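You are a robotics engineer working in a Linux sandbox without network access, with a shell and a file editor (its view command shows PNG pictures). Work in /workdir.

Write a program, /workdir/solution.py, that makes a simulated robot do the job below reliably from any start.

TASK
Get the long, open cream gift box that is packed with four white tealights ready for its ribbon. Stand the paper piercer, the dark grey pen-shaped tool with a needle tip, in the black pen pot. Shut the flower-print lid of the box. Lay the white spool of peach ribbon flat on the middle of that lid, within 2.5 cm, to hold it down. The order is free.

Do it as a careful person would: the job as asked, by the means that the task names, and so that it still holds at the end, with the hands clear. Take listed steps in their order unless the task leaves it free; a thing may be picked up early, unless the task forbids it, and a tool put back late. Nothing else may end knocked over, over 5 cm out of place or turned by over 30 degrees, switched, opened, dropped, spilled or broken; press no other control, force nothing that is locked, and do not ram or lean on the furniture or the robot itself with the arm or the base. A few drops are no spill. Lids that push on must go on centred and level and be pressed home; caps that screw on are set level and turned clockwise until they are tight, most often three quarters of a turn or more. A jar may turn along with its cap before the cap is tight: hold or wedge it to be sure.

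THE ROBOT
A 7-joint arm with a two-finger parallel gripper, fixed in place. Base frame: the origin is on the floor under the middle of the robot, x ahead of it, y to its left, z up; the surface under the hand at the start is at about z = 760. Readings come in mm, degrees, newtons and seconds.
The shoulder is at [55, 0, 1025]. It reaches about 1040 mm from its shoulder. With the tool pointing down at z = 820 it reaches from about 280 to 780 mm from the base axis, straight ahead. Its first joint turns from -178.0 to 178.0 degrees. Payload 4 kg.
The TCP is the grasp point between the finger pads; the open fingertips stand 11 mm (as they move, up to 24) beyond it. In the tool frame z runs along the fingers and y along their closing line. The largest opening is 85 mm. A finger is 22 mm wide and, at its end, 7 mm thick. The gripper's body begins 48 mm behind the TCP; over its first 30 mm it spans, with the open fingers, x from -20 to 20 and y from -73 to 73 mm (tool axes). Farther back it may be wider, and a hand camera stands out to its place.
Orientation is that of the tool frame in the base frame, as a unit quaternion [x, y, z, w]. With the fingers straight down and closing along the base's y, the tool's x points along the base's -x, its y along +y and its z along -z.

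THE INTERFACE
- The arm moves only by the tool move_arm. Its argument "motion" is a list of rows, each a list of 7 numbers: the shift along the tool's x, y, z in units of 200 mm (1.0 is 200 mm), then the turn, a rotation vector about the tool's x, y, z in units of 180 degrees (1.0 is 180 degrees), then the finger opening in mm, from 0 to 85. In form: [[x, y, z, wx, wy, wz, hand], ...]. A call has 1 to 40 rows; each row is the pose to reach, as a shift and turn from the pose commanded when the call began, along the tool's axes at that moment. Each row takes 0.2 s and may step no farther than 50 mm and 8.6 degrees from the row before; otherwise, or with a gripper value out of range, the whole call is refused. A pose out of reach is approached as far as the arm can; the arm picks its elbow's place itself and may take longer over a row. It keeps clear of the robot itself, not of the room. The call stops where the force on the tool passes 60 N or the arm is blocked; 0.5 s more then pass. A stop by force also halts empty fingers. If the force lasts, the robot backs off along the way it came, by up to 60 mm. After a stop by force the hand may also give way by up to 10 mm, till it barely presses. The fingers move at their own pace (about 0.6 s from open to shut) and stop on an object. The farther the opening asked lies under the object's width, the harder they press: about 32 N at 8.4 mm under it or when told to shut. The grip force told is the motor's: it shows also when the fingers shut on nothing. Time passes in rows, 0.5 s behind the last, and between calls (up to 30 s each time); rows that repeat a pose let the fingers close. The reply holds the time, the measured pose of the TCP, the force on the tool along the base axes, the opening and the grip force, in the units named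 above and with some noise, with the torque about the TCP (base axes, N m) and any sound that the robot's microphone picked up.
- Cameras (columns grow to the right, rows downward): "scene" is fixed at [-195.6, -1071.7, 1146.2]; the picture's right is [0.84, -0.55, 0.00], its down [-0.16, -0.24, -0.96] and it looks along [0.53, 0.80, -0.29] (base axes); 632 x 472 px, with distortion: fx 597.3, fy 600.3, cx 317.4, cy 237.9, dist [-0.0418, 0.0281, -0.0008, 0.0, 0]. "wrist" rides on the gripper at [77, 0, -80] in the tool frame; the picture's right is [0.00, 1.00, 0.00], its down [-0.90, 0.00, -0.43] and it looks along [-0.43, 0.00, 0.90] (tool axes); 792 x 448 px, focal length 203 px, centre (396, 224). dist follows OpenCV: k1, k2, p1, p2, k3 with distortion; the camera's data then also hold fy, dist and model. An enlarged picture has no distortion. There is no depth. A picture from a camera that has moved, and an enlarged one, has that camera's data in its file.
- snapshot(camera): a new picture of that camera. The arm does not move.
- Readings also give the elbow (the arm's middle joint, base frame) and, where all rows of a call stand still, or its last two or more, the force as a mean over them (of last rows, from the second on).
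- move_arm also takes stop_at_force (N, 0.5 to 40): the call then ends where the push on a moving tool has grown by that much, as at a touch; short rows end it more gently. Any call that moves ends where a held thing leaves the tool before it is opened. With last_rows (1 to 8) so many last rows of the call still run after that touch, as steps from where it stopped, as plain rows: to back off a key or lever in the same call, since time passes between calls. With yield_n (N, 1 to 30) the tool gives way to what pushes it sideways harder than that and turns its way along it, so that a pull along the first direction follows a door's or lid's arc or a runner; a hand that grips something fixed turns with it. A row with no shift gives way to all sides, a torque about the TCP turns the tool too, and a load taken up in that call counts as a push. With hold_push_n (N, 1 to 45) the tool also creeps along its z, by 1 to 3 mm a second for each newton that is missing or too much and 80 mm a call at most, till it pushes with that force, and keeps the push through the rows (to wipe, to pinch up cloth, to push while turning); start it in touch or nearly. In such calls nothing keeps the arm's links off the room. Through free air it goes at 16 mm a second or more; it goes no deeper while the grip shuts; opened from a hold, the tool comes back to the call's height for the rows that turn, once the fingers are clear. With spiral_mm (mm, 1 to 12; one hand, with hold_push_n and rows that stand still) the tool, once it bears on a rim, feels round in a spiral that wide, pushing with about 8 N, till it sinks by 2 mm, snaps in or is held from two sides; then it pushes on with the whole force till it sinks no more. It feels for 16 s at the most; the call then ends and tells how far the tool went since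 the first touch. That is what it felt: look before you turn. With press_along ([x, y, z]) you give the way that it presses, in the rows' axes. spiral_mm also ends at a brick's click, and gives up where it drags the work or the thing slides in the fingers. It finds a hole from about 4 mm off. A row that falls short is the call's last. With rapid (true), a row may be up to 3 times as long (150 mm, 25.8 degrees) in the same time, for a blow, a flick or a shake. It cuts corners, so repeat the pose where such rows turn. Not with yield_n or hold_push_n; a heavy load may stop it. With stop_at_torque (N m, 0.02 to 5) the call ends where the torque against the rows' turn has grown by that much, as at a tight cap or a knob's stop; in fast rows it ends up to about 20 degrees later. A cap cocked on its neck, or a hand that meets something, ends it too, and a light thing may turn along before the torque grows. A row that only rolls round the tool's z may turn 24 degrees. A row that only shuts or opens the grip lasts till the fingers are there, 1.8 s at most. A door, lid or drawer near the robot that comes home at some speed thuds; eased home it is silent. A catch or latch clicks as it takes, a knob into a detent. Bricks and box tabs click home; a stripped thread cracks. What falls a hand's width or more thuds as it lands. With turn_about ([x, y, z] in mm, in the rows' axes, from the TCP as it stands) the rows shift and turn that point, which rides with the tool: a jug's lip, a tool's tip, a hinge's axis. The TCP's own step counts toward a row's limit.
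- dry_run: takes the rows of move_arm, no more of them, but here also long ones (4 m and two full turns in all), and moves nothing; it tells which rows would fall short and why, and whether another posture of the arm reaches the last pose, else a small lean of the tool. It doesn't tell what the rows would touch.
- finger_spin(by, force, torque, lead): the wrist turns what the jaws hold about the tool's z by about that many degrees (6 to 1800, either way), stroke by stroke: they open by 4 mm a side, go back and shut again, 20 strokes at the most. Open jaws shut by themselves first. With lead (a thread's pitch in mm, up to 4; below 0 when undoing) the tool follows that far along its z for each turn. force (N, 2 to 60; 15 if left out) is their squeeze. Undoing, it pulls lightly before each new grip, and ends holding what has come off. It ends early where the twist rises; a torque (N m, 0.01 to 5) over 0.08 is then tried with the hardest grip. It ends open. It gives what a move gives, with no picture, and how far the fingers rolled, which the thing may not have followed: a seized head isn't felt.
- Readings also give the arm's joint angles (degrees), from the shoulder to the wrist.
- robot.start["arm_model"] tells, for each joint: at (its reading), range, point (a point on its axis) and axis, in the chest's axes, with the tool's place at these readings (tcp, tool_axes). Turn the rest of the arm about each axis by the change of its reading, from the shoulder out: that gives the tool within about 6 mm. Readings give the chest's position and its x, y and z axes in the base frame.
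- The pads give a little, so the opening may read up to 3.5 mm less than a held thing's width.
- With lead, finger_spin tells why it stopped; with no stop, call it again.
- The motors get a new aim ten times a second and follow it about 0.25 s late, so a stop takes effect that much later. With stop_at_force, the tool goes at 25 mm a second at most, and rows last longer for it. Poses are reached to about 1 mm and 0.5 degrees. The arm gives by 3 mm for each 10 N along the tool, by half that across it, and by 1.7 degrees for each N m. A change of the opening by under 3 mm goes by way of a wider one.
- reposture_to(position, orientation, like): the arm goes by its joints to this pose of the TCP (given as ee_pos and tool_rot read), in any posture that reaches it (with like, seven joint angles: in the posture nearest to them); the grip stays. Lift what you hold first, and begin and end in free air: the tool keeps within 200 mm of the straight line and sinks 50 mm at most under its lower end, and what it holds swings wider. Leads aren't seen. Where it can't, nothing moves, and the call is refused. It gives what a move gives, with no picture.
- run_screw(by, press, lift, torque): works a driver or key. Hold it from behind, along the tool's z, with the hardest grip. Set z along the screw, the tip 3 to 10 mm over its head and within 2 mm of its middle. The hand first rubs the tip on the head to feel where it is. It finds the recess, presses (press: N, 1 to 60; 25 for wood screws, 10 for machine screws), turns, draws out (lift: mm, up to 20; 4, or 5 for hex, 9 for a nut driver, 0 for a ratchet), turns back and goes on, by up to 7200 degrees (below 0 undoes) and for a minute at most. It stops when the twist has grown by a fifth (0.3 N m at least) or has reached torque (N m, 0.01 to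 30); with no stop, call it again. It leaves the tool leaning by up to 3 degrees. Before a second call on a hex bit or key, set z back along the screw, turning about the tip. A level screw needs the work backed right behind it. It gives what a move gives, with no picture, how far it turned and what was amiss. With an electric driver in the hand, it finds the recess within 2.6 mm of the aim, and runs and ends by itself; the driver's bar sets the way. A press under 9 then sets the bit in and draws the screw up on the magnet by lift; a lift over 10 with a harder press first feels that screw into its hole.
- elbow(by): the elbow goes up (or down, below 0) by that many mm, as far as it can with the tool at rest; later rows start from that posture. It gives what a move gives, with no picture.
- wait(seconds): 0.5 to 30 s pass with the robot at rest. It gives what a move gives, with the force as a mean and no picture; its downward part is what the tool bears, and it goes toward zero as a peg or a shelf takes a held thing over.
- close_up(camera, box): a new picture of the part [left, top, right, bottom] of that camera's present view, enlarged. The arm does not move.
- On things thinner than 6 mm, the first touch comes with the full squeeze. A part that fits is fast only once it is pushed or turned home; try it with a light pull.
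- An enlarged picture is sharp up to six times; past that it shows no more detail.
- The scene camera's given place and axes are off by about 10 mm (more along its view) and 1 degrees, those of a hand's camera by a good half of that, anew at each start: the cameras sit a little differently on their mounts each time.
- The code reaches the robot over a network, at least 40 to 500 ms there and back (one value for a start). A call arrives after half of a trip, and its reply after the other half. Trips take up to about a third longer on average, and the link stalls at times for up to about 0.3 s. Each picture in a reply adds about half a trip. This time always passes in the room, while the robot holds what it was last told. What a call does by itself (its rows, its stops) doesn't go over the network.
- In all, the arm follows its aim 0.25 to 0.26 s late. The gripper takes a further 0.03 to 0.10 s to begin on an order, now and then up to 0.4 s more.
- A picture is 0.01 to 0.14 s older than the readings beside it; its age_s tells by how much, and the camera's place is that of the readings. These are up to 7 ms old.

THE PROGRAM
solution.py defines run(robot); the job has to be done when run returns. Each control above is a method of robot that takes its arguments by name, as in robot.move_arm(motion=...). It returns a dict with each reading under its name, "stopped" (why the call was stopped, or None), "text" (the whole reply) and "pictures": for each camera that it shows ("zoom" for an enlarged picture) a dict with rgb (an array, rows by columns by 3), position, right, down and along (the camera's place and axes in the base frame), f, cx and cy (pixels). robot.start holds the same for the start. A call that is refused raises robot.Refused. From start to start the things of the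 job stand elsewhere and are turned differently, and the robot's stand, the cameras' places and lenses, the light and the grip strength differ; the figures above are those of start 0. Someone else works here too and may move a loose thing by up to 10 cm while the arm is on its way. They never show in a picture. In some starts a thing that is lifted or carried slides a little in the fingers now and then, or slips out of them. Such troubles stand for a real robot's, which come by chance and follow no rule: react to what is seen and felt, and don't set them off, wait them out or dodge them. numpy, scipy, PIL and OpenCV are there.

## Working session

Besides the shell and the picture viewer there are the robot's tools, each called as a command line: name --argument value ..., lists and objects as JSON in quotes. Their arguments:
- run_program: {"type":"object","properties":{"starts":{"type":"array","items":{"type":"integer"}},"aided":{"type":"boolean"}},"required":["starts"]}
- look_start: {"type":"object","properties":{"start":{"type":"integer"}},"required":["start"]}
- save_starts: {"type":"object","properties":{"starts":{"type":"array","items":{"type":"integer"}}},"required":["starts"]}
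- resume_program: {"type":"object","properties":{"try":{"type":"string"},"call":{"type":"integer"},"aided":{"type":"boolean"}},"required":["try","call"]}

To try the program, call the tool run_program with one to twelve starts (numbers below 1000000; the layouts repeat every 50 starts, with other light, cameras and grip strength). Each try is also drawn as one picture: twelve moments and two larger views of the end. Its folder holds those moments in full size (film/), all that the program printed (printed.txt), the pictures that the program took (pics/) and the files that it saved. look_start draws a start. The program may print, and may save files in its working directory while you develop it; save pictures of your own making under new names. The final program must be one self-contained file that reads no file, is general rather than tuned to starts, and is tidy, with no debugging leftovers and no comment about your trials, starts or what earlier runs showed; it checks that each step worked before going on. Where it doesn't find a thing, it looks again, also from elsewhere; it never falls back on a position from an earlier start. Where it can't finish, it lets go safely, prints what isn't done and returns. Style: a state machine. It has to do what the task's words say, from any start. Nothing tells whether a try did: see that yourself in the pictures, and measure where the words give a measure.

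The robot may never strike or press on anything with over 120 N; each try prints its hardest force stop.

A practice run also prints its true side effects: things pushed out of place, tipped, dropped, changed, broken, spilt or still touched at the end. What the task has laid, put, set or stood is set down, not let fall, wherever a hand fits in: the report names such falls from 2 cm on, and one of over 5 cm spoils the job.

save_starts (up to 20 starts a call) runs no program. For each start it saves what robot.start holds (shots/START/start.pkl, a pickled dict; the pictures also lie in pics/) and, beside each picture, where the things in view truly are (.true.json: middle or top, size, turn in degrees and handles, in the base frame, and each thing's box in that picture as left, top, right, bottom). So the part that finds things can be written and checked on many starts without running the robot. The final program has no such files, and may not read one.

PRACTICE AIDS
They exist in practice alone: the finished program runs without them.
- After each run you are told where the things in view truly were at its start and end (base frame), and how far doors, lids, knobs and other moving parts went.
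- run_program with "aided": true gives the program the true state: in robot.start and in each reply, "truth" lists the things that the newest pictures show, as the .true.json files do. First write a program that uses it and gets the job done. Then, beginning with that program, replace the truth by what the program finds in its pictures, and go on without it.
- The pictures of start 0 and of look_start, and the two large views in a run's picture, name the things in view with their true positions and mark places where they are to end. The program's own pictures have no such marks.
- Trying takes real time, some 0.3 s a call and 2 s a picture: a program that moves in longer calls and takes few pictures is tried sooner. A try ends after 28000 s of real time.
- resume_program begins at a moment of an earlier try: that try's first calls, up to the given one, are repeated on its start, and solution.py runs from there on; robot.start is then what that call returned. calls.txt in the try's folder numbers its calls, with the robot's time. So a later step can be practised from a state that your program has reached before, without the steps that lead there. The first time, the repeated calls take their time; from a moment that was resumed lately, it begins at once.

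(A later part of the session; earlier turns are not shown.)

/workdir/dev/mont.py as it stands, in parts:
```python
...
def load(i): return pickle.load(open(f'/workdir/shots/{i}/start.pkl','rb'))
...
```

View /workdir/view/m_scene_0.png

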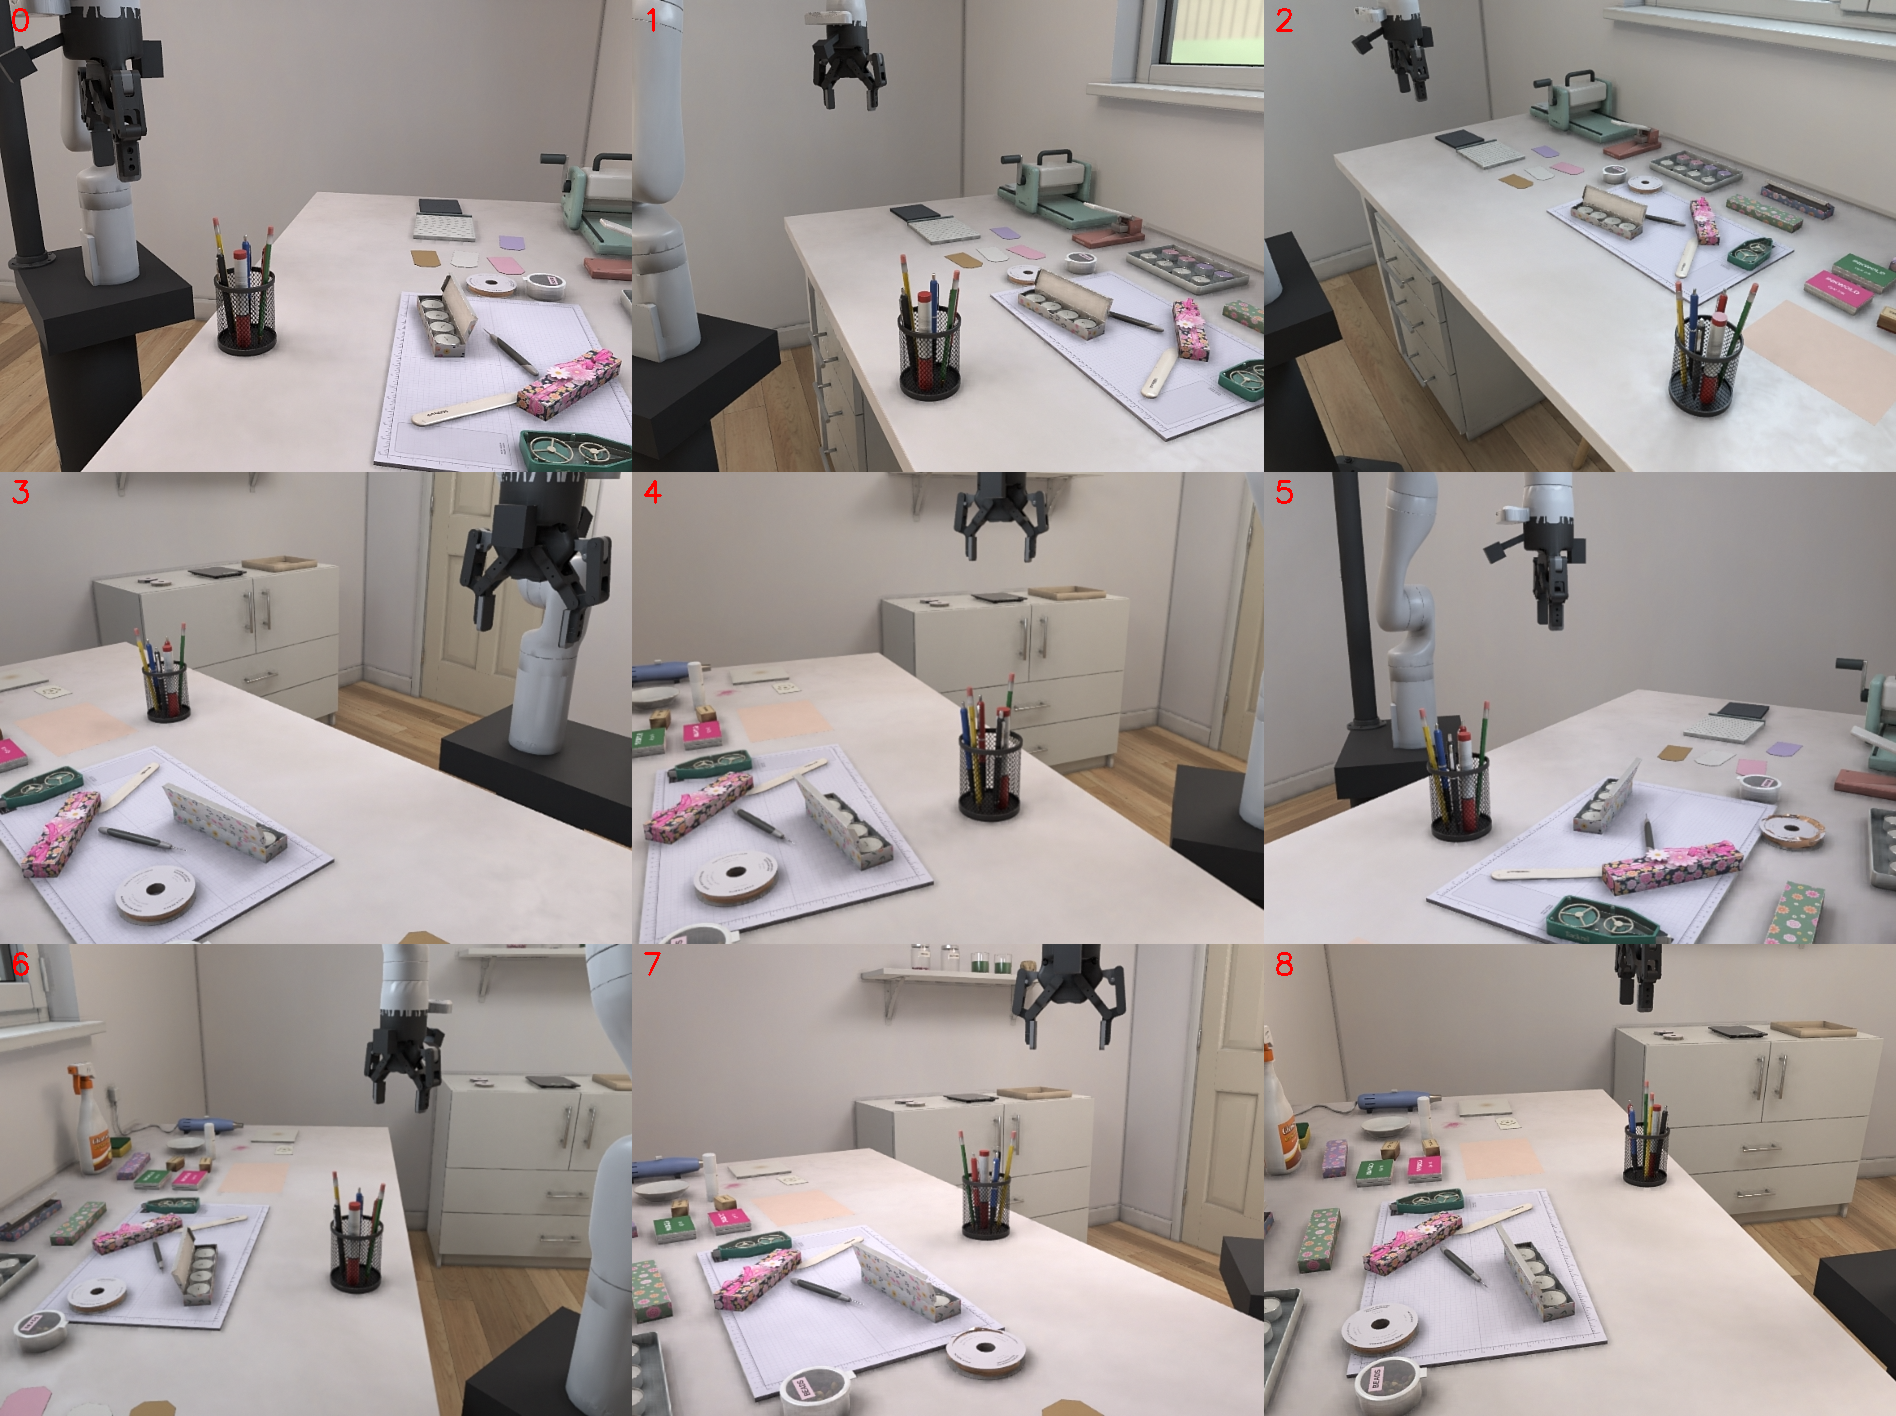

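View /workdir/view/m_wrist_0.png

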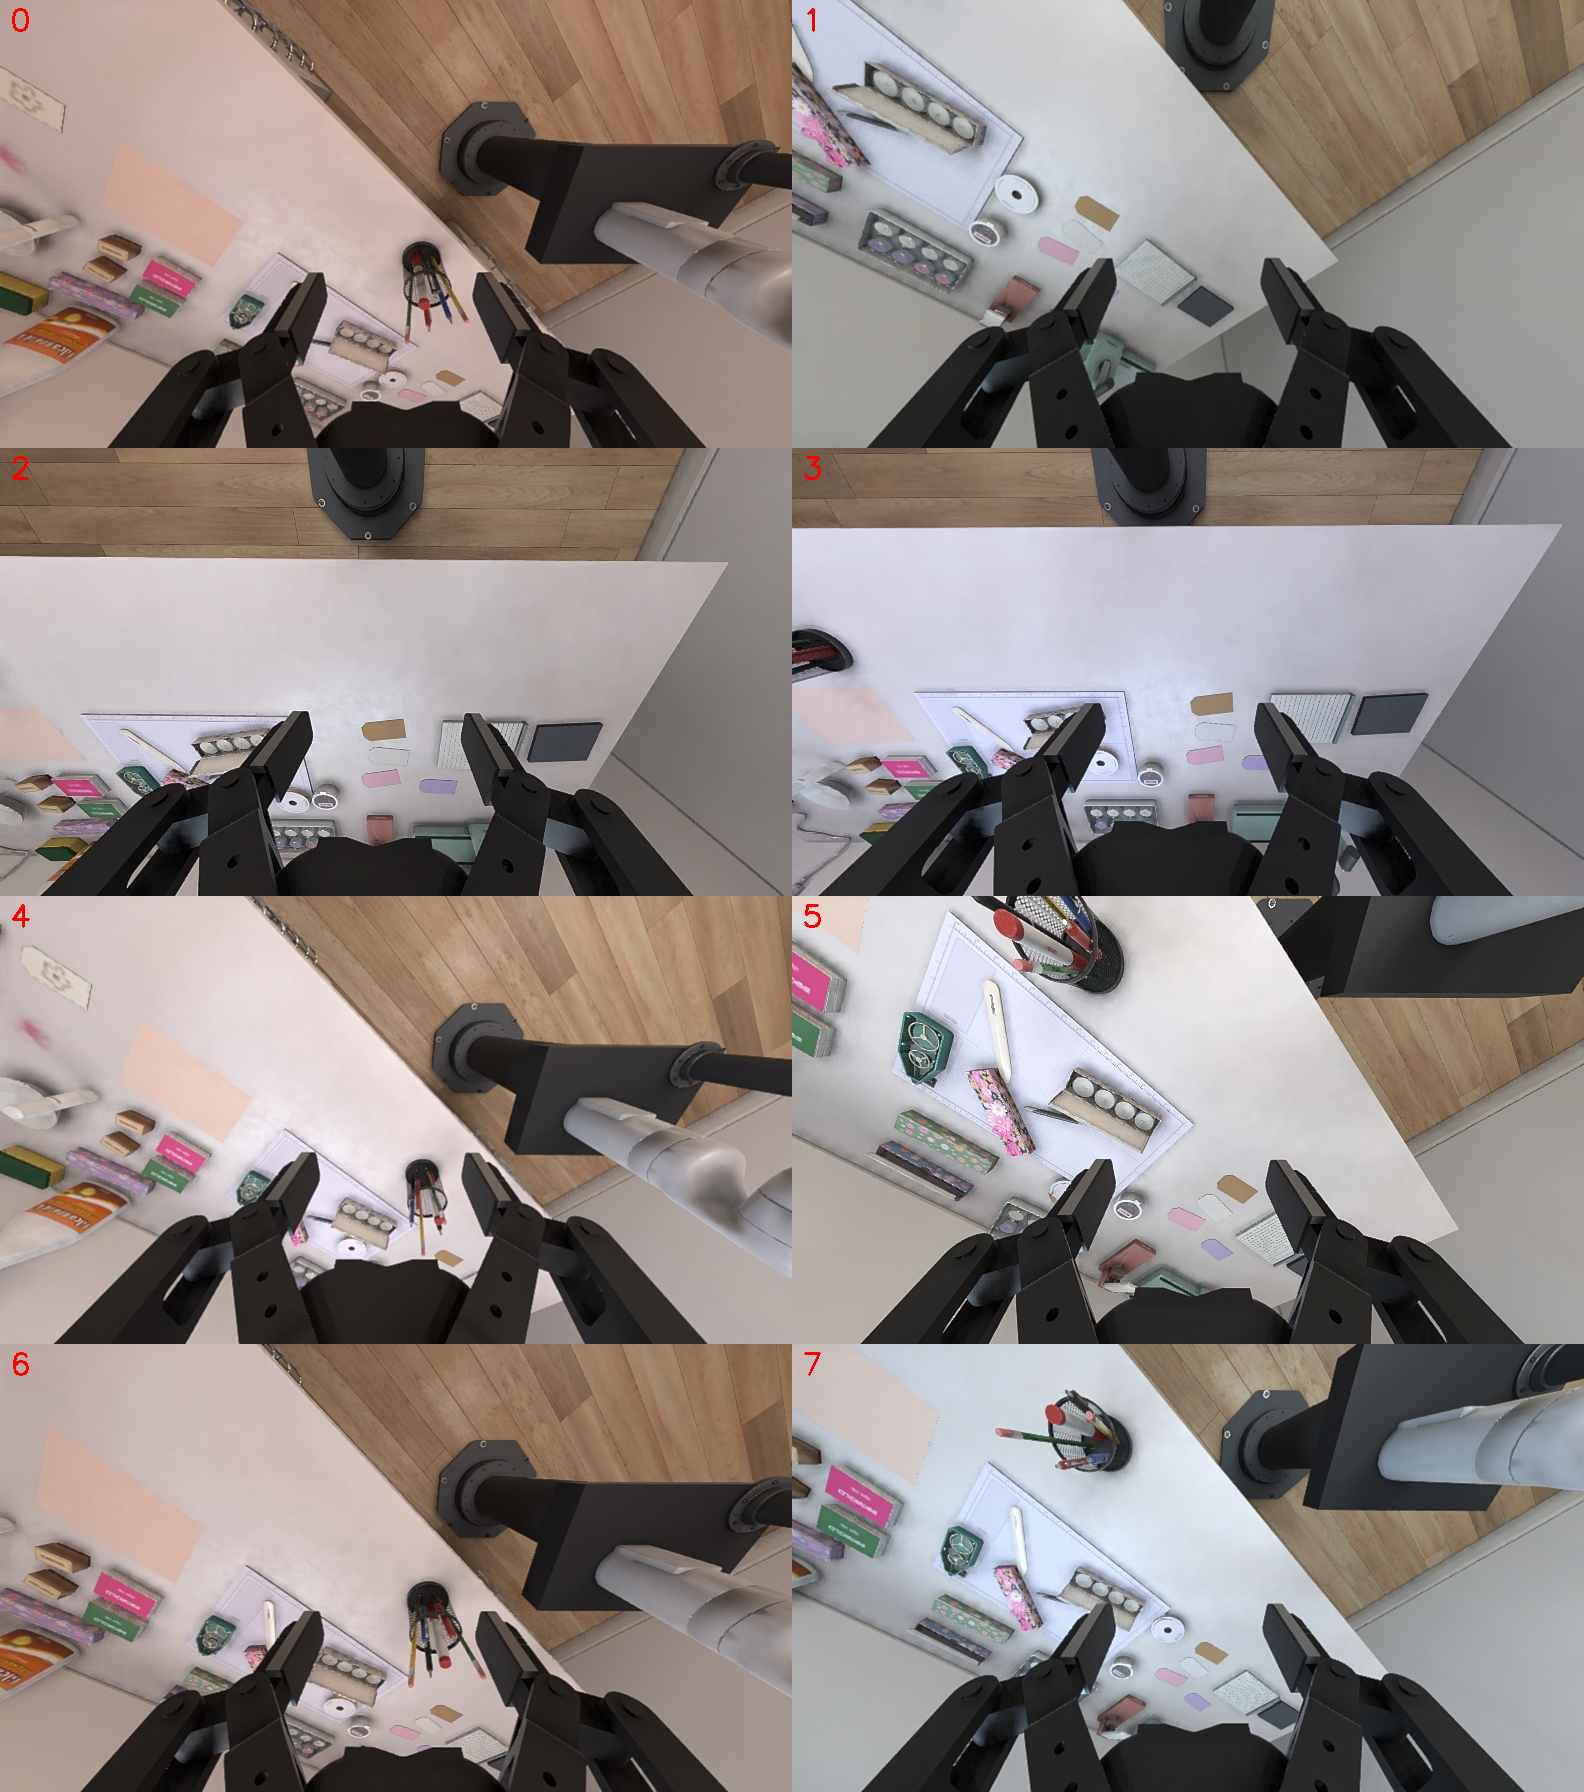

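```bash
cd /workdir; python3 - <<'E'
import json,pickle,numpy as np
from scipy.spatial.transform import Rotation as Ro
seen={}
for i in range(30):
    d=pickle.load(open(f'/workdir/shots/{i}/start.pkl','rb'))
    for c in ('scene','wrist'):
        th=json.load(open(f'/workdir/shots/{i}/pics/000_{c}.true.json'))['things']
        for t in th:
            seen.setdefault((t['name'],'centre' in t),(i,t))
    w=d['pictures']['wrist']; R=Ro.from_quat(d['tool_rot']).as_matrix()
    print(i,np.round(R.T@(w['position']-d['ee_pos']),1),np.round(R.T@w['right'],3),np.round(R.T@w['along'],3),w['f'],w['cx'],w['cy'],[k for k in w if k not in('position','right','down','along','f','cx','cy','rgb','age_s')], d['joint angles'])
for k,v in seen.items(): print(v)
for i in (3,5,9,18):
    print(i); 
    for t in json.load(open(f'/workdir/shots/{i}/pics/000_wrist.true.json'))['things']+json.load(open(f'/workdir/shots/{i}/pics/000_scene.true.json'))['things']:
        if 'box' in t['name'] or 'tealight' in t['name'] or 'spool' in t['name'] or 'ribbon' in t['name']: print('  ',t)
E
```

```text
0 [ 77.7  -0.7 -80.3] [0.001 1.    0.   ] [-0.431  0.     0.902] 203.1 396.0 224.0 [] [-88.8, 22.8, 20.2, 80.1, -7.9, 78.5, -70.9]
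1 [ 77.7   0.7 -80.4] [-0.  1.  0.] [-0.43  -0.001  0.903] 203.1 396.0 224.0 [] [-2.3, 12.4, 20.7, 84.9, -4.4, 83.5, -156.9]
2 [ 77.2  -0.5 -80.5] [-0.     1.    -0.001] [-0.428  0.001  0.904] 203.1 396.0 224.0 [] [-19.5, 22.9, -52.0, 93.6, 18.7, 72.7, 144.1]
3 [ 75.8   0.3 -80.2] [-0.002  1.     0.001] [-0.431 -0.002  0.902] 203.1 396.0 224.0 [] [-20.7, 24.1, -60.8, 90.3, 21.3, 78.3, 137.6]
4 [ 76.   -0.4 -80.4] [ 0.001  1.    -0.001] [-0.432  0.002  0.902] 203.1 396.0 224.0 [] [-93.7, 18.3, 15.4, 80.2, -4.8, 82.1, -71.0]
5 [ 76.1   0.3 -80.6] [0.001 1.    0.001] [-0.431 -0.     0.902] 203.1 396.0 224.0 [] [-57.6, 17.1, 1.9, 89.4, -0.6, 73.4, -120.4]
6 [ 77.2  -1.3 -80.4] [ 0.  1. -0.] [-0.43   0.     0.903] 203.1 396.0 224.0 [] [-101.7, 19.5, 1.1, 88.0, -0.4, 72.5, -77.1]
7 [ 77.7  -0.7 -80.5] [0. 1. 0.] [-0.431 -0.     0.902] 203.1 396.0 224.0 [] [-75.0, 13.6, 0.0, 84.6, 0.0, 81.8, -105.0]
8 [ 77.7   0.7 -80.3] [-0.  1.  0.] [-0.43  -0.     0.903] 203.1 396.0 224.0 [] [-30.9, 22.9, 20.6, 70.1, -7.9, 88.4, -129.8]
9 [ 76.6   0.7 -80.3] [-0.     1.    -0.002] [-0.431  0.001  0.902] 203.1 396.0 224.0 [] [-6.4, 28.4, 36.2, 79.0, -16.7, 77.9, -137.1]
10 [ 77.2   0.9 -80.4] [-0.     1.     0.001] [-0.429 -0.001  0.903] 203.1 396.0 224.0 [] [-73.0, 11.8, -0.1, 85.2, 0.0, 82.9, -107.0]
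11 [ 75.7   0.3 -80.4] [ 0.001  1.    -0.   ] [-0.43   0.001  0.903] 203.1 396.0 224.0 [] [-106.0, 11.4, 0.3, 92.6, -0.1, 76.0, -73.7]
12 [ 77.4  -0.7 -80.6] [-0.001  1.    -0.001] [-0.429  0.     0.903] 203.1 396.0 224.0 [] [-46.4, 14.6, 0.5, 84.7, -0.1, 80.6, -133.1]
13 [ 77.6  -0.6 -80.3] [0.002 1.    0.   ] [-0.43   0.     0.903] 203.1 396.0 224.0 [] [-51.9, 14.8, 1.2, 80.3, -0.3, 84.9, -126.9]
14 [ 76.1   0.5 -80.4] [ 0.     1.    -0.001] [-0.43   0.001  0.903] 203.1 396.0 224.0 [] [-17.1, 26.8, 29.5, 73.1, -12.9, 83.4, -134.5]
15 [ 77.9   0.9 -80.6] [0.    1.    0.001] [-0.43  -0.001  0.903] 203.1 396.0 224.0 [] [-89.6, 8.6, 1.3, 92.1, -0.2, 79.3, -89.1]
16 [ 78.    0.  -80.6] [0.001 1.    0.   ] [-0.43   0.     0.903] 203.1 396.0 224.0 [] [-94.1, 24.8, 1.5, 82.9, -0.7, 72.3, -84.3]
17 [ 76.3  -0.9 -80.3] [-0.  1. -0.] [-0.431  0.     0.902] 203.1 396.0 224.0 [] [-1.5, 28.0, 40.0, 76.3, -17.8, 81.9, -139.4]
18 [ 77.    0.6 -80.2] [ 0.002  1.    -0.002] [-0.432  0.002  0.902] 203.1 396.0 224.0 [] [-42.9, 37.4, -90.6, 83.5, 37.6, 95.5, 136.4]
19 [ 77.8  -0.3 -80.3] [ 0.001  1.    -0.   ] [-0.43   0.001  0.903] 203.1 396.0 224.0 [] [-48.2, 41.0, -93.8, 86.2, 41.1, 95.3, 137.8]
20 [ 76.7   0.8 -80.5] [ 0.     1.    -0.001] [-0.43   0.001  0.903] 203.1 396.0 224.0 [] [-50.9, 18.1, 0.0, 95.4, -0.2, 66.4, -128.9]
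21 [ 76.9   0.9 -80.5] [-0.  1.  0.] [-0.43  -0.001  0.903] 203.1 396.0 224.0 [] [-51.0, 16.6, 1.1, 94.5, -0.3, 68.9, -127.8]
22 [ 77.6   0.5 -80.4] [0.001 1.    0.001] [-0.431  0.     0.902] 203.1 396.0 224.0 [] [18.5, 24.4, 47.8, 83.5, -18.1, 79.9, -150.2]
23 [ 77.3  -1.3 -80.6] [-0.002  1.     0.001] [-0.43  -0.002  0.903] 203.1 396.0 224.0 [] [-52.4, 17.9, 1.0, 90.1, -0.3, 72.0, -126.6]
24 [ 75.7   0.2 -80.4] [0.001 1.    0.   ] [-0.43   0.     0.903] 203.1 396.0 224.0 [] [-41.5, 16.4, 3.4, 93.6, -1.0, 70.0, -134.9]
25 [ 77.6   0.5 -80.5] [ 0.  1. -0.] [-0.431  0.     0.902] 203.1 396.0 224.0 [] [-67.8, 18.7, 1.1, 89.1, -0.4, 72.2, -111.0]
26 [ 78.1  -0.1 -80.5] [ 0.002  1.    -0.   ] [-0.431  0.001  0.902] 203.1 396.0 224.0 [] [-99.4, 22.3, 0.4, 80.9, -0.2, 76.8, -80.2]
27 [ 76.4  -1.1 -80.3] [ 0.001  1.    -0.   ] [-0.43   0.001  0.903] 203.1 396.0 224.0 [] [127.9, -46.4, 85.0, 86.1, 46.5, 96.3, 141.4]
28 [ 79.6   0.8 -79. ] [0.001 1.    0.001] [-0.429 -0.001  0.903] 203.1 396.0 224.0 [] [-5.9, 27.5, 37.4, 74.0, -16.4, 83.8, -138.1]
29 [ 77.1   1.2 -80.6] [ 0.002  1.    -0.001] [-0.431  0.002  0.902] 203.1 396.0 224.0 [] [-4.8, 21.7, 37.0, 81.4, -13.0, 81.2, -138.2]
(0, {'name': 'paper piercer', 'centre': [401.0, -635.0, 770.0], 'size': [133.0, 10.0, 10.0], 'yaw': -109.0, 'tilt': 0, 'foot_top_z': [765.0, 775.0], 'box': [482, 327, 539, 377]})
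(0, {'name': 'pen pot', 'top': [132.0, -406.0, 764.0], 'size': [55.0, 55.0], 'yaw': 58.0})
(0, {'name': 'flowered gift box lid', 'centre': [396.0, -547.0, 806.0], 'handles': [[401.0, -551.0, 822.0]], 'moves': 'turns', 'axis': [0.56, 0.83, 0.0], 'pivot': [391.0, -543.0, 785.0], 'now': 110.0, 'shut_open': [0.0, 135.0], 'box': [441, 272, 478, 344]})
(0, {'name': 'peach ribbon spool', 'centre': [562.0, -467.0, 766.0], 'size': [83.0, 83.0, 13.0], 'yaw': 44.0, 'tilt': 0, 'foot_top_z': [760.0, 773.0], 'box': [465, 273, 517, 299]})
(0, {'name': 'pen', 'centre': [103.0, -404.0, 835.0], 'size': [142.0, 12.0, 10.0], 'yaw': -7.0, 'tilt': 91, 'foot_top_z': [763.0, 906.0], 'box': [215, 247, 235, 343]})
(0, {'name': 'pencil', 'centre': [117.0, -378.0, 849.0], 'size': [172.0, 8.0, 8.0], 'yaw': -62.0, 'tilt': 96, 'foot_top_z': [763.0, 935.0], 'box': [212, 217, 237, 338]})
(0, {'name': 'marker pen', 'centre': [121.0, -419.0, 831.0], 'size': [135.0, 20.0, 18.0], 'yaw': 164.0, 'tilt': 90, 'foot_top_z': [764.0, 899.0], 'box': [234, 249, 251, 348]})
(0, {'name': 'pen pot', 'centre': [132.0, -406.0, 809.0], 'size': [80.0, 80.0, 98.0], 'yaw': 58.0, 'tilt': 0, 'foot_top_z': [760.0, 858.0], 'box': [213, 267, 277, 356]})
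(1, {'name': 'chipboard tag', 'centre': [541.0, -329.0, 761.0], 'size': [90.0, 50.0, 1.0], 'yaw': -127.0, 'tilt': 0, 'foot_top_z': [760.0, 761.0], 'box': [312, 252, 351, 268]})
(1, {'name': 'score board', 'centre': [710.0, -209.0, 767.0], 'size': [168.0, 130.0, 14.0], 'yaw': -135.0, 'tilt': 0, 'foot_top_z': [760.0, 774.0], 'box': [275, 215, 348, 245]})
(2, {'name': 'tealight', 'centre': [680.0, -156.0, 773.0], 'size': [36.0, 36.0, 15.0], 'yaw': -90.0, 'tilt': 0, 'foot_top_z': [766.0, 781.0], 'box': [313, 205, 329, 215]})
(3, {'name': 'flowered gift box', 'centre': [641.0, -112.0, 774.0], 'size': [162.0, 40.0, 19.0], 'yaw': -79.0, 'tilt': 0, 'foot_top_z': [765.0, 784.0], 'box': [172, 334, 287, 391]})
(6, {'name': 'bone folder', 'centre': [193.0, -697.0, 768.0], 'size': [152.0, 22.0, 5.0], 'yaw': 167.0, 'tilt': 0, 'foot_top_z': [765.0, 770.0], 'box': [172, 271, 248, 289]})
(9, {'name': 'grid pad', 'centre': [719.0, -297.0, 763.0], 'size': [433.0, 279.0, 5.0], 'yaw': -90.0, 'tilt': 0, 'foot_top_z': [760.0, 766.0], 'box': [331, 222, 578, 367]})
(9, {'name': 'finished gift', 'centre': [795.0, -341.0, 782.0], 'size': [160.0, 47.0, 33.0], 'yaw': -131.0, 'tilt': 0, 'foot_top_z': [766.0, 799.0], 'box': [459, 253, 511, 311]})
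(17, {'name': 'piercing mat', 'centre': [792.0, -113.0, 764.0], 'size': [125.0, 100.0, 9.0], 'yaw': -131.0, 'tilt': 0, 'foot_top_z': [760.0, 769.0], 'box': [311, 183, 359, 200]})
(18, {'name': 'ribbon', 'centre': [718.0, -61.0, 771.0], 'corners': [[754.0, -45.0, 776.0], [704.0, -27.0, 766.0], [687.0, -77.0, 776.0], [733.0, -94.0, 776.0]], 'top_z': 776.0, 'own_corners': [[689.0, -46.0, 776.0], [689.0, -46.0, 767.0], [699.0, -91.0, 767.0], [698.0, -91.0, 776.0]], 'lies_open': 0.14, 'box': [174, 343, 220, 355]})
(18, {'name': 'bead pot lid', 'centre': [760.0, 57.0, 784.0], 'size': [63.0, 68.0, 7.0], 'yaw': -90.0, 'tilt': 0, 'foot_top_z': [781.0, 788.0], 'box': [141, 354, 191, 374]})
(18, {'name': 'bead pot', 'centre': [763.0, 57.0, 773.0], 'size': [59.0, 59.0, 26.0], 'yaw': -90.0, 'tilt': 0, 'foot_top_z': [760.0, 786.0], 'box': [143, 356, 186, 388]})
3
   {'name': 'flowered gift box lid', 'centre': [667.0, -107.0, 806.0], 'handles': [[673.0, -106.0, 822.0]], 'moves': 'turns', 'axis': [-0.19, 0.98, 0.0], 'pivot': [660.0, -108.0, 785.0], 'now': 110.0, 'shut_open': [0.0, 135.0], 'box': [231, 284, 262, 305]}
   {'name': 'peach ribbon spool', 'centre': [770.0, -60.0, 771.0], 'size': [83.0, 83.0, 13.0], 'yaw': -90.0, 'tilt': 0, 'foot_top_z': [765.0, 778.0], 'box': [296, 298, 328, 327]}
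   {'name': 'tealight', 'centre': [630.0, -56.0, 773.0], 'size': [36.0, 36.0, 15.0], 'yaw': -90.0, 'tilt': 0, 'foot_top_z': [766.0, 781.0]}
   {'name': 'tealight', 'centre': [638.0, -93.0, 773.0], 'size': [36.0, 36.0, 15.0], 'yaw': -23.0, 'tilt': 0, 'foot_top_z': [766.0, 781.0], 'box': [272, 264, 285, 272]}
   {'name': 'flowered gift box', 'centre': [641.0, -112.0, 774.0], 'size': [162.0, 40.0, 19.0], 'yaw': -79.0, 'tilt': 0, 'foot_top_z': [765.0, 784.0], 'box': [231, 258, 314, 287]}
   {'name': 'tealight', 'centre': [645.0, -131.0, 773.0], 'size': [36.0, 36.0, 15.0], 'yaw': 44.0, 'tilt': 0, 'foot_top_z': [766.0, 781.0], 'box': [255, 265, 273, 281]}
   {'name': 'flowered gift box lid', 'centre': [667.0, -107.0, 806.0], 'handles': [[673.0, -106.0, 822.0]], 'moves': 'turns', 'axis': [-0.19, 0.98, 0.0], 'pivot': [660.0, -108.0, 785.0], 'now': 110.0, 'shut_open': [0.0, 135.0], 'box': [161, 311, 266, 377]}
   {'name': 'peach ribbon spool', 'centre': [770.0, -60.0, 771.0], 'size': [83.0, 83.0, 13.0], 'yaw': -90.0, 'tilt': 0, 'foot_top_z': [765.0, 778.0], 'box': [115, 393, 196, 454]}
   {'name': 'tealight', 'centre': [630.0, -56.0, 773.0], 'size': [36.0, 36.0, 15.0], 'yaw': -90.0, 'tilt': 0, 'foot_top_z': [766.0, 781.0], 'box': [262, 357, 277, 378]}
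   {'name': 'tealight', 'centre': [638.0, -93.0, 773.0], 'size': [36.0, 36.0, 15.0], 'yaw': -23.0, 'tilt': 0, 'foot_top_z': [766.0, 781.0]}
   {'name': 'flowered gift box', 'centre': [641.0, -112.0, 774.0], 'size': [162.0, 40.0, 19.0], 'yaw': -79.0, 'tilt': 0, 'foot_top_z': [765.0, 784.0], 'box': [172, 334, 287, 391]}
   {'name': 'tealight', 'centre': [645.0, -131.0, 773.0], 'size': [36.0, 36.0, 15.0], 'yaw': 44.0, 'tilt': 0, 'foot_top_z': [766.0, 781.0]}
5
   {'name': 'flowered gift box lid', 'centre': [356.0, -507.0, 807.0], 'handles': [[362.0, -511.0, 823.0]], 'moves': 'turns', 'axis': [0.55, 0.83, 0.0], 'pivot': [350.0, -503.0, 786.0], 'now': 112.9, 'shut_open': [0.0, 135.0], 'box': [255, 194, 358, 258]}
   {'name': 'peach ribbon spool', 'centre': [551.0, -630.0, 766.0], 'size': [83.0, 83.0, 13.0], 'yaw': 139.0, 'tilt': 0, 'foot_top_z': [760.0, 773.0], 'box': [257, 281, 280, 304]}
   {'name': 'tealight', 'centre': [366.0, -445.0, 774.0], 'size': [36.0, 36.0, 15.0], 'yaw': -135.0, 'tilt': 1, 'foot_top_z': [766.0, 781.0], 'box': [342, 214, 363, 235]}
   {'name': 'tealight', 'centre': [345.0, -477.0, 774.0], 'size': [36.0, 36.0, 15.0], 'yaw': -67.0, 'tilt': 1, 'foot_top_z': [766.0, 781.0], 'box': [322, 203, 345, 225]}
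   {'name': 'flowered gift box', 'centre': [333.0, -492.0, 775.0], 'size': [162.0, 40.0, 19.0], 'yaw': -123.0, 'tilt': 1, 'foot_top_z': [765.0, 785.0], 'box': [272, 171, 370, 241]}
   {'name': 'tealight', 'centre': [324.0, -509.0, 774.0], 'size': [36.0, 36.0, 15.0], 'yaw': 0.0, 'tilt': 1, 'foot_top_z': [766.0, 782.0], 'box': [302, 192, 325, 214]}
   {'name': 'tealight', 'centre': [303.0, -540.0, 774.0], 'size': [36.0, 36.0, 15.0], 'yaw': 67.0, 'tilt': 1, 'foot_top_z': [766.0, 782.0], 'box': [280, 180, 305, 202]}
   {'name': 'flowered gift box lid', 'centre': [356.0, -507.0, 807.0], 'handles': [[362.0, -511.0, 823.0]], 'moves': 'turns', 'axis': [0.55, 0.83, 0.0], 'pivot': [350.0, -503.0, 786.0], 'now': 112.9, 'shut_open': [0.0, 135.0], 'box': [335, 285, 378, 348]}
   {'name': 'peach ribbon spool', 'centre': [551.0, -630.0, 766.0], 'size': [83.0, 83.0, 13.0], 'yaw': 139.0, 'tilt': 0, 'foot_top_z': [760.0, 773.0], 'box': [495, 344, 561, 380]}
   {'name': 'tealight', 'centre': [366.0, -445.0, 774.0], 'size': [36.0, 36.0, 15.0], 'yaw': -135.0, 'tilt': 1, 'foot_top_z': [766.0, 781.0], 'box': [341, 310, 352, 319]}
   {'name': 'tealight', 'centre': [345.0, -477.0, 774.0], 'size': [36.0, 36.0, 15.0], 'yaw': -67.0, 'tilt': 1, 'foot_top_z': [766.0, 781.0], 'box': [334, 319, 348, 328]}
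   {'name': 'flowered gift box', 'centre': [333.0, -492.0, 775.0], 'size': [162.0, 40.0, 19.0], 'yaw': -123.0, 'tilt': 1, 'foot_top_z': [765.0, 785.0], 'box': [309, 306, 369, 363]}
   {'name': 'tealight', 'centre': [324.0, -509.0, 774.0], 'size': [36.0, 36.0, 15.0], 'yaw': 0.0, 'tilt': 1, 'foot_top_z': [766.0, 782.0], 'box': [326, 328, 341, 339]}
   {'name': 'tealight', 'centre': [303.0, -540.0, 774.0], 'size': [36.0, 36.0, 15.0], 'yaw': 67.0, 'tilt': 1, 'foot_top_z': [766.0, 782.0], 'box': [317, 338, 339, 349]}
9
   {'name': 'flowered gift box lid', 'centre': [665.0, -207.0, 806.0], 'handles': [[672.0, -205.0, 822.0]], 'moves': 'turns', 'axis': [-0.19, 0.98, 0.0], 'pivot': [659.0, -208.0, 785.0], 'now': 110.7, 'shut_open': [0.0, 135.0], 'box': [370, 265, 460, 297]}
   {'name': 'peach ribbon spool', 'centre': [892.0, -187.0, 766.0], 'size': [83.0, 83.0, 13.0], 'yaw': 2.0, 'tilt': 0, 'foot_top_z': [760.0, 773.0], 'box': [400, 332, 434, 352]}
   {'name': 'tealight', 'centre': [636.0, -193.0, 773.0], 'size': [36.0, 36.0, 15.0], 'yaw': -23.0, 'tilt': 0, 'foot_top_z': [766.0, 781.0], 'box': [410, 251, 429, 268]}
   {'name': 'tealight', 'centre': [643.0, -230.0, 773.0], 'size': [36.0, 36.0, 15.0], 'yaw': 44.0, 'tilt': 0, 'foot_top_z': [766.0, 781.0], 'box': [391, 253, 410, 271]}
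   {'name': 'flowered gift box', 'centre': [639.0, -212.0, 775.0], 'size': [162.0, 40.0, 19.0], 'yaw': -79.0, 'tilt': 0, 'foot_top_z': [765.0, 784.0], 'box': [366, 242, 454, 278]}
   {'name': 'tealight', 'centre': [629.0, -156.0, 773.0], 'size': [36.0, 36.0, 15.0], 'yaw': -90.0, 'tilt': 0, 'foot_top_z': [766.0, 781.0], 'box': [429, 248, 449, 265]}
   {'name': 'tealight', 'centre': [650.0, -268.0, 773.0], 'size': [36.0, 36.0, 15.0], 'yaw': 111.0, 'tilt': 0, 'foot_top_z': [766.0, 781.0], 'box': [371, 258, 390, 274]}
   {'name': 'flowered gift box lid', 'centre': [665.0, -207.0, 806.0], 'handles': [[672.0, -205.0, 822.0]], 'moves': 'turns', 'axis': [-0.19, 0.98, 0.0], 'pivot': [659.0, -208.0, 785.0], 'now': 110.7, 'shut_open': [0.0, 135.0], 'box': [367, 212, 416, 267]}
   {'name': 'peach ribbon spool', 'centre': [892.0, -187.0, 766.0], 'size': [83.0, 83.0, 13.0], 'yaw': 2.0, 'tilt': 0, 'foot_top_z': [760.0, 773.0], 'box': [477, 230, 522, 254]}
   {'name': 'tealight', 'centre': [636.0, -193.0, 773.0], 'size': [36.0, 36.0, 15.0], 'yaw': -23.0, 'tilt': 0, 'foot_top_z': [766.0, 781.0], 'box': [363, 243, 383, 255]}
   {'name': 'tealight', 'centre': [643.0, -230.0, 773.0], 'size': [36.0, 36.0, 15.0], 'yaw': 44.0, 'tilt': 0, 'foot_top_z': [766.0, 781.0], 'box': [372, 251, 392, 264]}
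   {'name': 'flowered gift box', 'centre': [639.0, -212.0, 775.0], 'size': [162.0, 40.0, 19.0], 'yaw': -79.0, 'tilt': 0, 'foot_top_z': [765.0, 784.0], 'box': [350, 231, 408, 280]}
   {'name': 'tealight', 'centre': [629.0, -156.0, 773.0], 'size': [36.0, 36.0, 15.0], 'yaw': -90.0, 'tilt': 0, 'foot_top_z': [766.0, 781.0], 'box': [355, 235, 374, 246]}
   {'name': 'tealight', 'centre': [650.0, -268.0, 773.0], 'size': [36.0, 36.0, 15.0], 'yaw': 111.0, 'tilt': 0, 'foot_top_z': [766.0, 781.0], 'box': [381, 260, 401, 271]}
18
   {'name': 'flowered gift box lid', 'centre': [617.0, -107.0, 806.0], 'handles': [[623.0, -106.0, 822.0]], 'moves': 'turns', 'axis': [-0.19, 0.98, 0.0], 'pivot': [610.0, -108.0, 785.0], 'now': 110.0, 'shut_open': [0.0, 135.0], 'box': [288, 234, 365, 261]}
   {'name': 'peach ribbon spool', 'centre': [720.0, -60.0, 771.0], 'size': [83.0, 83.0, 13.0], 'yaw': -90.0, 'tilt': 0, 'foot_top_z': [765.0, 778.0], 'box': [339, 261, 374, 291]}
   {'name': 'tealight', 'centre': [580.0, -56.0, 773.0], 'size': [36.0, 36.0, 15.0], 'yaw': -90.0, 'tilt': 0, 'foot_top_z': [766.0, 781.0], 'box': [343, 219, 361, 235]}
   {'name': 'tealight', 'centre': [588.0, -93.0, 773.0], 'size': [36.0, 36.0, 15.0], 'yaw': -23.0, 'tilt': 0, 'foot_top_z': [766.0, 781.0], 'box': [326, 222, 344, 238]}
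   {'name': 'flowered gift box', 'centre': [591.0, -112.0, 774.0], 'size': [162.0, 40.0, 19.0], 'yaw': -79.0, 'tilt': 0, 'foot_top_z': [765.0, 784.0], 'box': [286, 214, 366, 246]}
   {'name': 'tealight', 'centre': [595.0, -131.0, 773.0], 'size': [36.0, 36.0, 15.0], 'yaw': 44.0, 'tilt': 0, 'foot_top_z': [766.0, 781.0], 'box': [309, 224, 328, 240]}
   {'name': 'tealight', 'centre': [602.0, -168.0, 773.0], 'size': [36.0, 36.0, 15.0], 'yaw': 111.0, 'tilt': 0, 'foot_top_z': [766.0, 781.0], 'box': [293, 227, 311, 243]}
   {'name': 'ribbon', 'centre': [718.0, -61.0, 771.0], 'corners': [[754.0, -45.0, 776.0], [704.0, -27.0, 766.0], [687.0, -77.0, 776.0], [733.0, -94.0, 776.0]], 'top_z': 776.0, 'own_corners': [[689.0, -46.0, 776.0], [689.0, -46.0, 767.0], [699.0, -91.0, 767.0], [698.0, -91.0, 776.0]], 'lies_open': 0.14}
   {'name': 'flowered gift box lid', 'centre': [617.0, -107.0, 806.0], 'handles': [[623.0, -106.0, 822.0]], 'moves': 'turns', 'axis': [-0.19, 0.98, 0.0], 'pivot': [610.0, -108.0, 785.0], 'now': 110.0, 'shut_open': [0.0, 135.0], 'box': [243, 292, 276, 338]}
   {'name': 'peach ribbon spool', 'centre': [720.0, -60.0, 771.0], 'size': [83.0, 83.0, 13.0], 'yaw': -90.0, 'tilt': 0, 'foot_top_z': [765.0, 778.0], 'box': [171, 332, 222, 356]}
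   {'name': 'tealight', 'centre': [580.0, -56.0, 773.0], 'size': [36.0, 36.0, 15.0], 'yaw': -90.0, 'tilt': 0, 'foot_top_z': [766.0, 781.0], 'box': [273, 332, 292, 339]}
   {'name': 'tealight', 'centre': [588.0, -93.0, 773.0], 'size': [36.0, 36.0, 15.0], 'yaw': -23.0, 'tilt': 0, 'foot_top_z': [766.0, 781.0], 'box': [273, 325, 286, 333]}
   {'name': 'flowered gift box', 'centre': [591.0, -112.0, 774.0], 'size': [162.0, 40.0, 19.0], 'yaw': -79.0, 'tilt': 0, 'foot_top_z': [765.0, 784.0], 'box': [250, 310, 297, 350]}
   {'name': 'tealight', 'centre': [595.0, -131.0, 773.0], 'size': [36.0, 36.0, 15.0], 'yaw': 44.0, 'tilt': 0, 'foot_top_z': [766.0, 781.0], 'box': [270, 319, 279, 325]}
   {'name': 'tealight', 'centre': [602.0, -168.0, 773.0], 'size': [36.0, 36.0, 15.0], 'yaw': 111.0, 'tilt': 0, 'foot_top_z': [766.0, 781.0], 'box': [267, 314, 273, 320]}
   {'name': 'ribbon', 'centre': [718.0, -61.0, 771.0], 'corners': [[754.0, -45.0, 776.0], [704.0, -27.0, 766.0], [687.0, -77.0, 776.0], [733.0, -94.0, 776.0]], 'top_z': 776.0, 'own_corners': [[689.0, -46.0, 776.0], [689.0, -46.0, 767.0], [699.0, -91.0, 767.0], [698.0, -91.0, 776.0]], 'lies_open': 0.14, 'box': [174, 343, 220, 355]}
```

```bash
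cd /workdir; cat > dev/base.py <<'E'
import numpy as np, time, pickle
from scipy.spatial.transform import Rotation as Ro
def unit(v):
    v=np.asarray(v,float); return v/np.linalg.norm(v)
def frame(z,y):
    z=unit(z); y=np.asarray(y,float); y=unit(y-z*(y@z)); return np.column_stack([np.cross(y,z),y,z])
class Arm:
    def __init__(s,robot):
        s.r=robot; s.last=robot.start; s.open=85
    @property
    def p(s): return np.array(s.last['ee_pos'],float)
    @property
    def R(s): return Ro.from_quat(s.last['tool_rot']).as_matrix()
    def go(s,p=None,R=None,open=None,step=45,turn=8,**kw):
        p0,R0=s.p,s.R
        p=p0 if p is None else np.asarray(p,float); R=R0 if R is None else R
        if open is not None: s.open=open
        d=R0.T@(p-p0); w=Ro.from_matrix(R0.T@R).as_rotvec(degrees=True)
        n=max(1,int(np.ceil(max(np.linalg.norm(d)/step,np.linalg.norm(w)/turn))))
        n=min(n,40)
        rows=[[*(d*k/n/200),*(w*k/n/180),s.open] for k in range(1,n+1)]
        t=time.time()
        s.last=s.r.move_arm(motion=[[float(x) for x in r] for r in rows],**kw)
        print('go',np.round(p,1),'->',s.last['ee_pos'],'rot err',round(np.degrees(Ro.from_matrix(s.R.T@R).magnitude()),2),s.last['stopped'],'F',s.last['force'],'w',s.last['width'],s.last['finger_force'],'q',s.last['joint angles'],'t',s.last['t'],list(s.last.get('pictures',{})),round(time.time()-t,2))
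        return s.last
def thing(rep,name):
    tr=rep['truth']
    if isinstance(tr,dict): tr=tr.get('things',tr)
    for t in tr:
        if t['name']==name and 'centre' in t: return t
def px(pic,P):
    d=np.asarray(P,float)-pic['position']
    return np.array([pic['cx']+pic['f']*(d@pic['right'])/(d@pic['along']),pic['cy']+pic['f']*(d@pic['down'])/(d@pic['along'])])
def zoom(robot,pic,P,half):
    c=px(pic,P); h=half*pic['f']/((np.asarray(P)-pic['position'])@pic['along'])
    b=[max(0,c[0]-h*1.3),max(0,c[1]-h),min(792,c[0]+h*1.3),min(448,c[1]+h)]
    t=time.time()
    r=robot.close_up(camera='wrist',box=[int(x) for x in b])
    z=r['pictures']['zoom']; print('zoom',b,z['rgb'].shape,{k:v for k,v in z.items() if k!='rgb'},round(time.time()-t,2))
    return r
E
cat dev/base.py > solution.py; cat >> solution.py <<'E'
def run(robot):
    a=Arm(robot)
    print(type(robot.start['truth']), robot.start['truth'])
    lid=thing(robot.start,'flowered gift box lid'); sp=thing(robot.start,'peach ribbon spool'); pi=thing(robot.start,'paper piercer')
    pot=[t for t in robot.start['truth'] if t['name']=='pen pot'][0]; pot=np.array(pot.get('top',pot.get('centre')))
    R=frame([0,0,-1],[0,1,0])
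    r=a.go([660,-110,900],R)
    print(r['text']); print(r.keys())
    w=robot.snapshot(camera='wrist'); print(w['text']); w=w['pictures']['wrist']
    zoom(robot,w,[641,-112,780],100)
    Rt=Ro.from_euler('y',25,degrees=True).as_matrix()@R
    r=a.go([700,-60,900],Ro.from_euler('z',90,degrees=True).as_matrix()@R)
    w=robot.snapshot(camera='wrist')['pictures']['wrist']
    zoom(robot,w,[641,-112,780],100)
    zoom(robot,w,sp['centre'],60)
    zoom(robot,w,pi['centre'],80)
    a.go([500,-300,1050],R)
    a.go([pot[0]+77,pot[1],1000],R)
    w=robot.snapshot(camera='wrist')['pictures']['wrist']
    zoom(robot,w,[pot[0],pot[1],860],70)
    print(robot.dry_run(motion=[[0,0,0,0,0,0.5,85],[0,0,0,0,0,0.99,85],[2,2,0,0,0,0,85]]))
    r=robot.close_up(camera='scene',box=[140,300,320,420]); print(r['text'])
    r=robot.wait(seconds=0.5); print(r['text'])
E
```

```text
(no output)
```

run_program --starts '[3]' --aided true

```text
start 3: the program ran to its end; ended at 15 s after 15 calls; force stops 0; side effects: none; picture: runs/004_start3/film.png
truly, at the start (base frame, mm): paper piercer middle [732.0, -166.0, 770.0], turned -64.0 degrees; pen pot top [489.0, -527.0, 764.0], turned -74.0 degrees; flowered gift box lid middle [667.0, -107.0, 806.0], turned to 110.0 degrees (shut 0.0, open 135.0); peach ribbon spool middle [770.0, -60.0, 771.0], turned -90.0 degrees; chipboard tag middle [615.0, 200.0, 761.0], turned -82.0 degrees; chipboard tag middle [690.0, 210.0, 761.0], turned -96.0 degrees; tealight middle [630.0, -56.0, 773.0], turned -90.0 degrees; tealight middle [638.0, -93.0, 773.0], turned -23.0 degrees; flowered gift box middle [641.0, -112.0, 774.0], turned -79.0 degrees; chipboard tag middle [765.0, 190.0, 761.0], turned -78.0 degrees;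 score board middle [650.0, 404.0, 767.0], turned -90.0 degrees; tealight middle [645.0, -131.0, 773.0], turned 44.0 degrees
truly, at the end (base frame, mm): paper piercer middle [732.0, -166.0, 770.0], turned -64.0 degrees; pen pot top [489.0, -527.0, 764.0], turned -74.0 degrees; flowered gift box lid middle [667.0, -107.0, 806.0], turned to 110.0 degrees (shut 0.0, open 135.0); peach ribbon spool middle [770.0, -60.0, 771.0], turned -90.0 degrees; pen middle [509.0, -507.0, 835.0], turned -138.0 degrees; pencil middle [458.0, -520.0, 849.0], turned -12.0 degrees; pencil middle [520.0, -535.0, 849.0], turned 167.0 degrees; marker pen middle [486.0, -511.0, 831.0], turned 33.0 degrees; pen middle [470.0, -549.0, 835.0], turned 46.0 degrees; pen middle [496.0, -554.0, 835.0], turned 108.0 degrees; pen pot middle [489.0, -527.0, 809.0], turned -74.0 degrees; bone folder middle [679.0, -307.0, 768.0], turned -148.0 degrees; tealight middle [652.0, -168.0, 773.0], turned 111.0 degrees; tealight middle [645.0, -131.0, 773.0], turned 44.0 degrees; flowered gift box middle [641.0, -112.0, 774.0], turned -79.0 degrees; grid pad middle [720.0, -198.0, 762.0], turned -90.0 degrees
truly, parts that move: flowered gift box lid turns from 0 (shut) to 135 (open) degrees: 110 at the start, 110 to 110 on the way, 110 at the end
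0}, {'name': 'flowered gift box lid', 'centre': [667.0, -107.0, 806.0], 'handles': [[673.0, -106.0, 822.0]], 'moves': 'turns', 'axis': [-0.19, 0.98, 0.0], 'pivot': [660.0, -108.0, 785.0], 'now': 110.0, 'shut_open': [0.0, 135.0]}, {'name': 'peach ribbon spool', 'centre': [770.0, -60.0, 771.0], 'size': [83.0, 83.0, 13.0], 'yaw': -90.0, 'tilt': 0, 'foot_top_z': [765.0, 778.0]}, {'name': 'pen', 'centre': [509.0, -507.0, 835.0], 'size': [142.0, 12.0, 10.0], 'yaw': -138.0, 'tilt': 91, 'foot_top_z': [763.0, 906.0]}, {'name': 'pencil', 'centre': [458.0, -520.0, 849.0], 'size': [172.0, 8.0, 8.0], 'yaw': -12.0, 'tilt': 83, 'foot_top_z': [763.0, 935.0]}, {'name': 'pencil', 'centre': [520.0, -535.0, 849.0], 'size': [172.0, 8.0, 8.0], 'yaw': 167.0, 'tilt': 96, 'foot_top_z': [763.0, 935.0]}, {'name': 'marker pen', 'centre': [486.0, -511.0, 831.0], 'size': [135.0, 20.0, 18.0], 'yaw': 33.0, 'tilt': 90, 'foot_top_z': [764.0, 899.0]}, {'name': 'pen', 'centre': [470.0, -549.0, 835.0], 'size': [142.0, 12.0, 10.0], 'yaw': 46.0, 'tilt': 83, 'foot_top_z': [763.0, 906.0]}, {'name': 'pen', 'centre': [496.0, -554.0, 835.0], 'size': [142.0, 12.0, 10.0], 'yaw': 108.0, 'tilt': 97, 'foot_top_z': [763.0, 906.0]}, {'name': 'pen pot', 'centre': [489.0, -527.0, 809.0], 'size': [80.0, 80.0, 98.0], 'yaw': -74.0, 'tilt': 0, 'foot_top_z': [760.0, 858.0]}, {'name': 'bone folder', 'centre': [679.0, -307.0, 768.0], 'size': [152.0, 22.0, 5.0], 'yaw': -148.0, 'tilt': 0, 'foot_top_z': [765.0, 770.0]}, {'name': 'tealight', 'centre': [652.0, -168.0, 773.0], 'size': [36.0, 36.0, 15.0], 'yaw': 111.0, 'tilt': 0, 'foot_top_z': [766.0, 781.0]}, {'name': 'tealight', 'centre': [645.0, -131.0, 773.0], 'size': [36.0, 36.0, 15.0], 'yaw': 44.0, 'tilt': 0, 'foot_top_z': [766.0, 781.0]}, {'name': 'flowered gift box', 'centre': [641.0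, -112.0, 774.0], 'size': [162.0, 40.0, 19.0], 'yaw': -79.0, 'tilt': 0, 'foot_top_z': [765.0, 784.0]}, {'name': 'grid pad', 'centre': [720.0, -198.0, 762.0], 'size': [433.0, 279.0, 5.0], 'yaw': -90.0, 'tilt': 0, 'foot_top_z': [760.0, 765.0]}], 'pictures': {}}
3.49 times; it has an f, cx and cy of its own
t: 14.6
ee_pos: [504.9, -319.1, 1044.8]
tool_rot: [0.001, 1.0, -0.003, 0.003]
force: [0.3, 1.0, 0.2]
mean force: [-0.17, -0.08, 0.05]
ft_torque: [-0.02, 0.03, -0.02]
width: 85.3
finger_force: 0.1
joint angles: [-61.6, 65.8, -108.9, 59.0, 77.3, 117.4, 175.3]
elbow: [231.6, -341.9, 1203.7]
chest position: [0.1, 0.1, 1024.8]
chest axes: [[1.0, 0.0, 0.0], [0.0, 1.0, 0.0], [0.0, 0.0, 1.0]]
```

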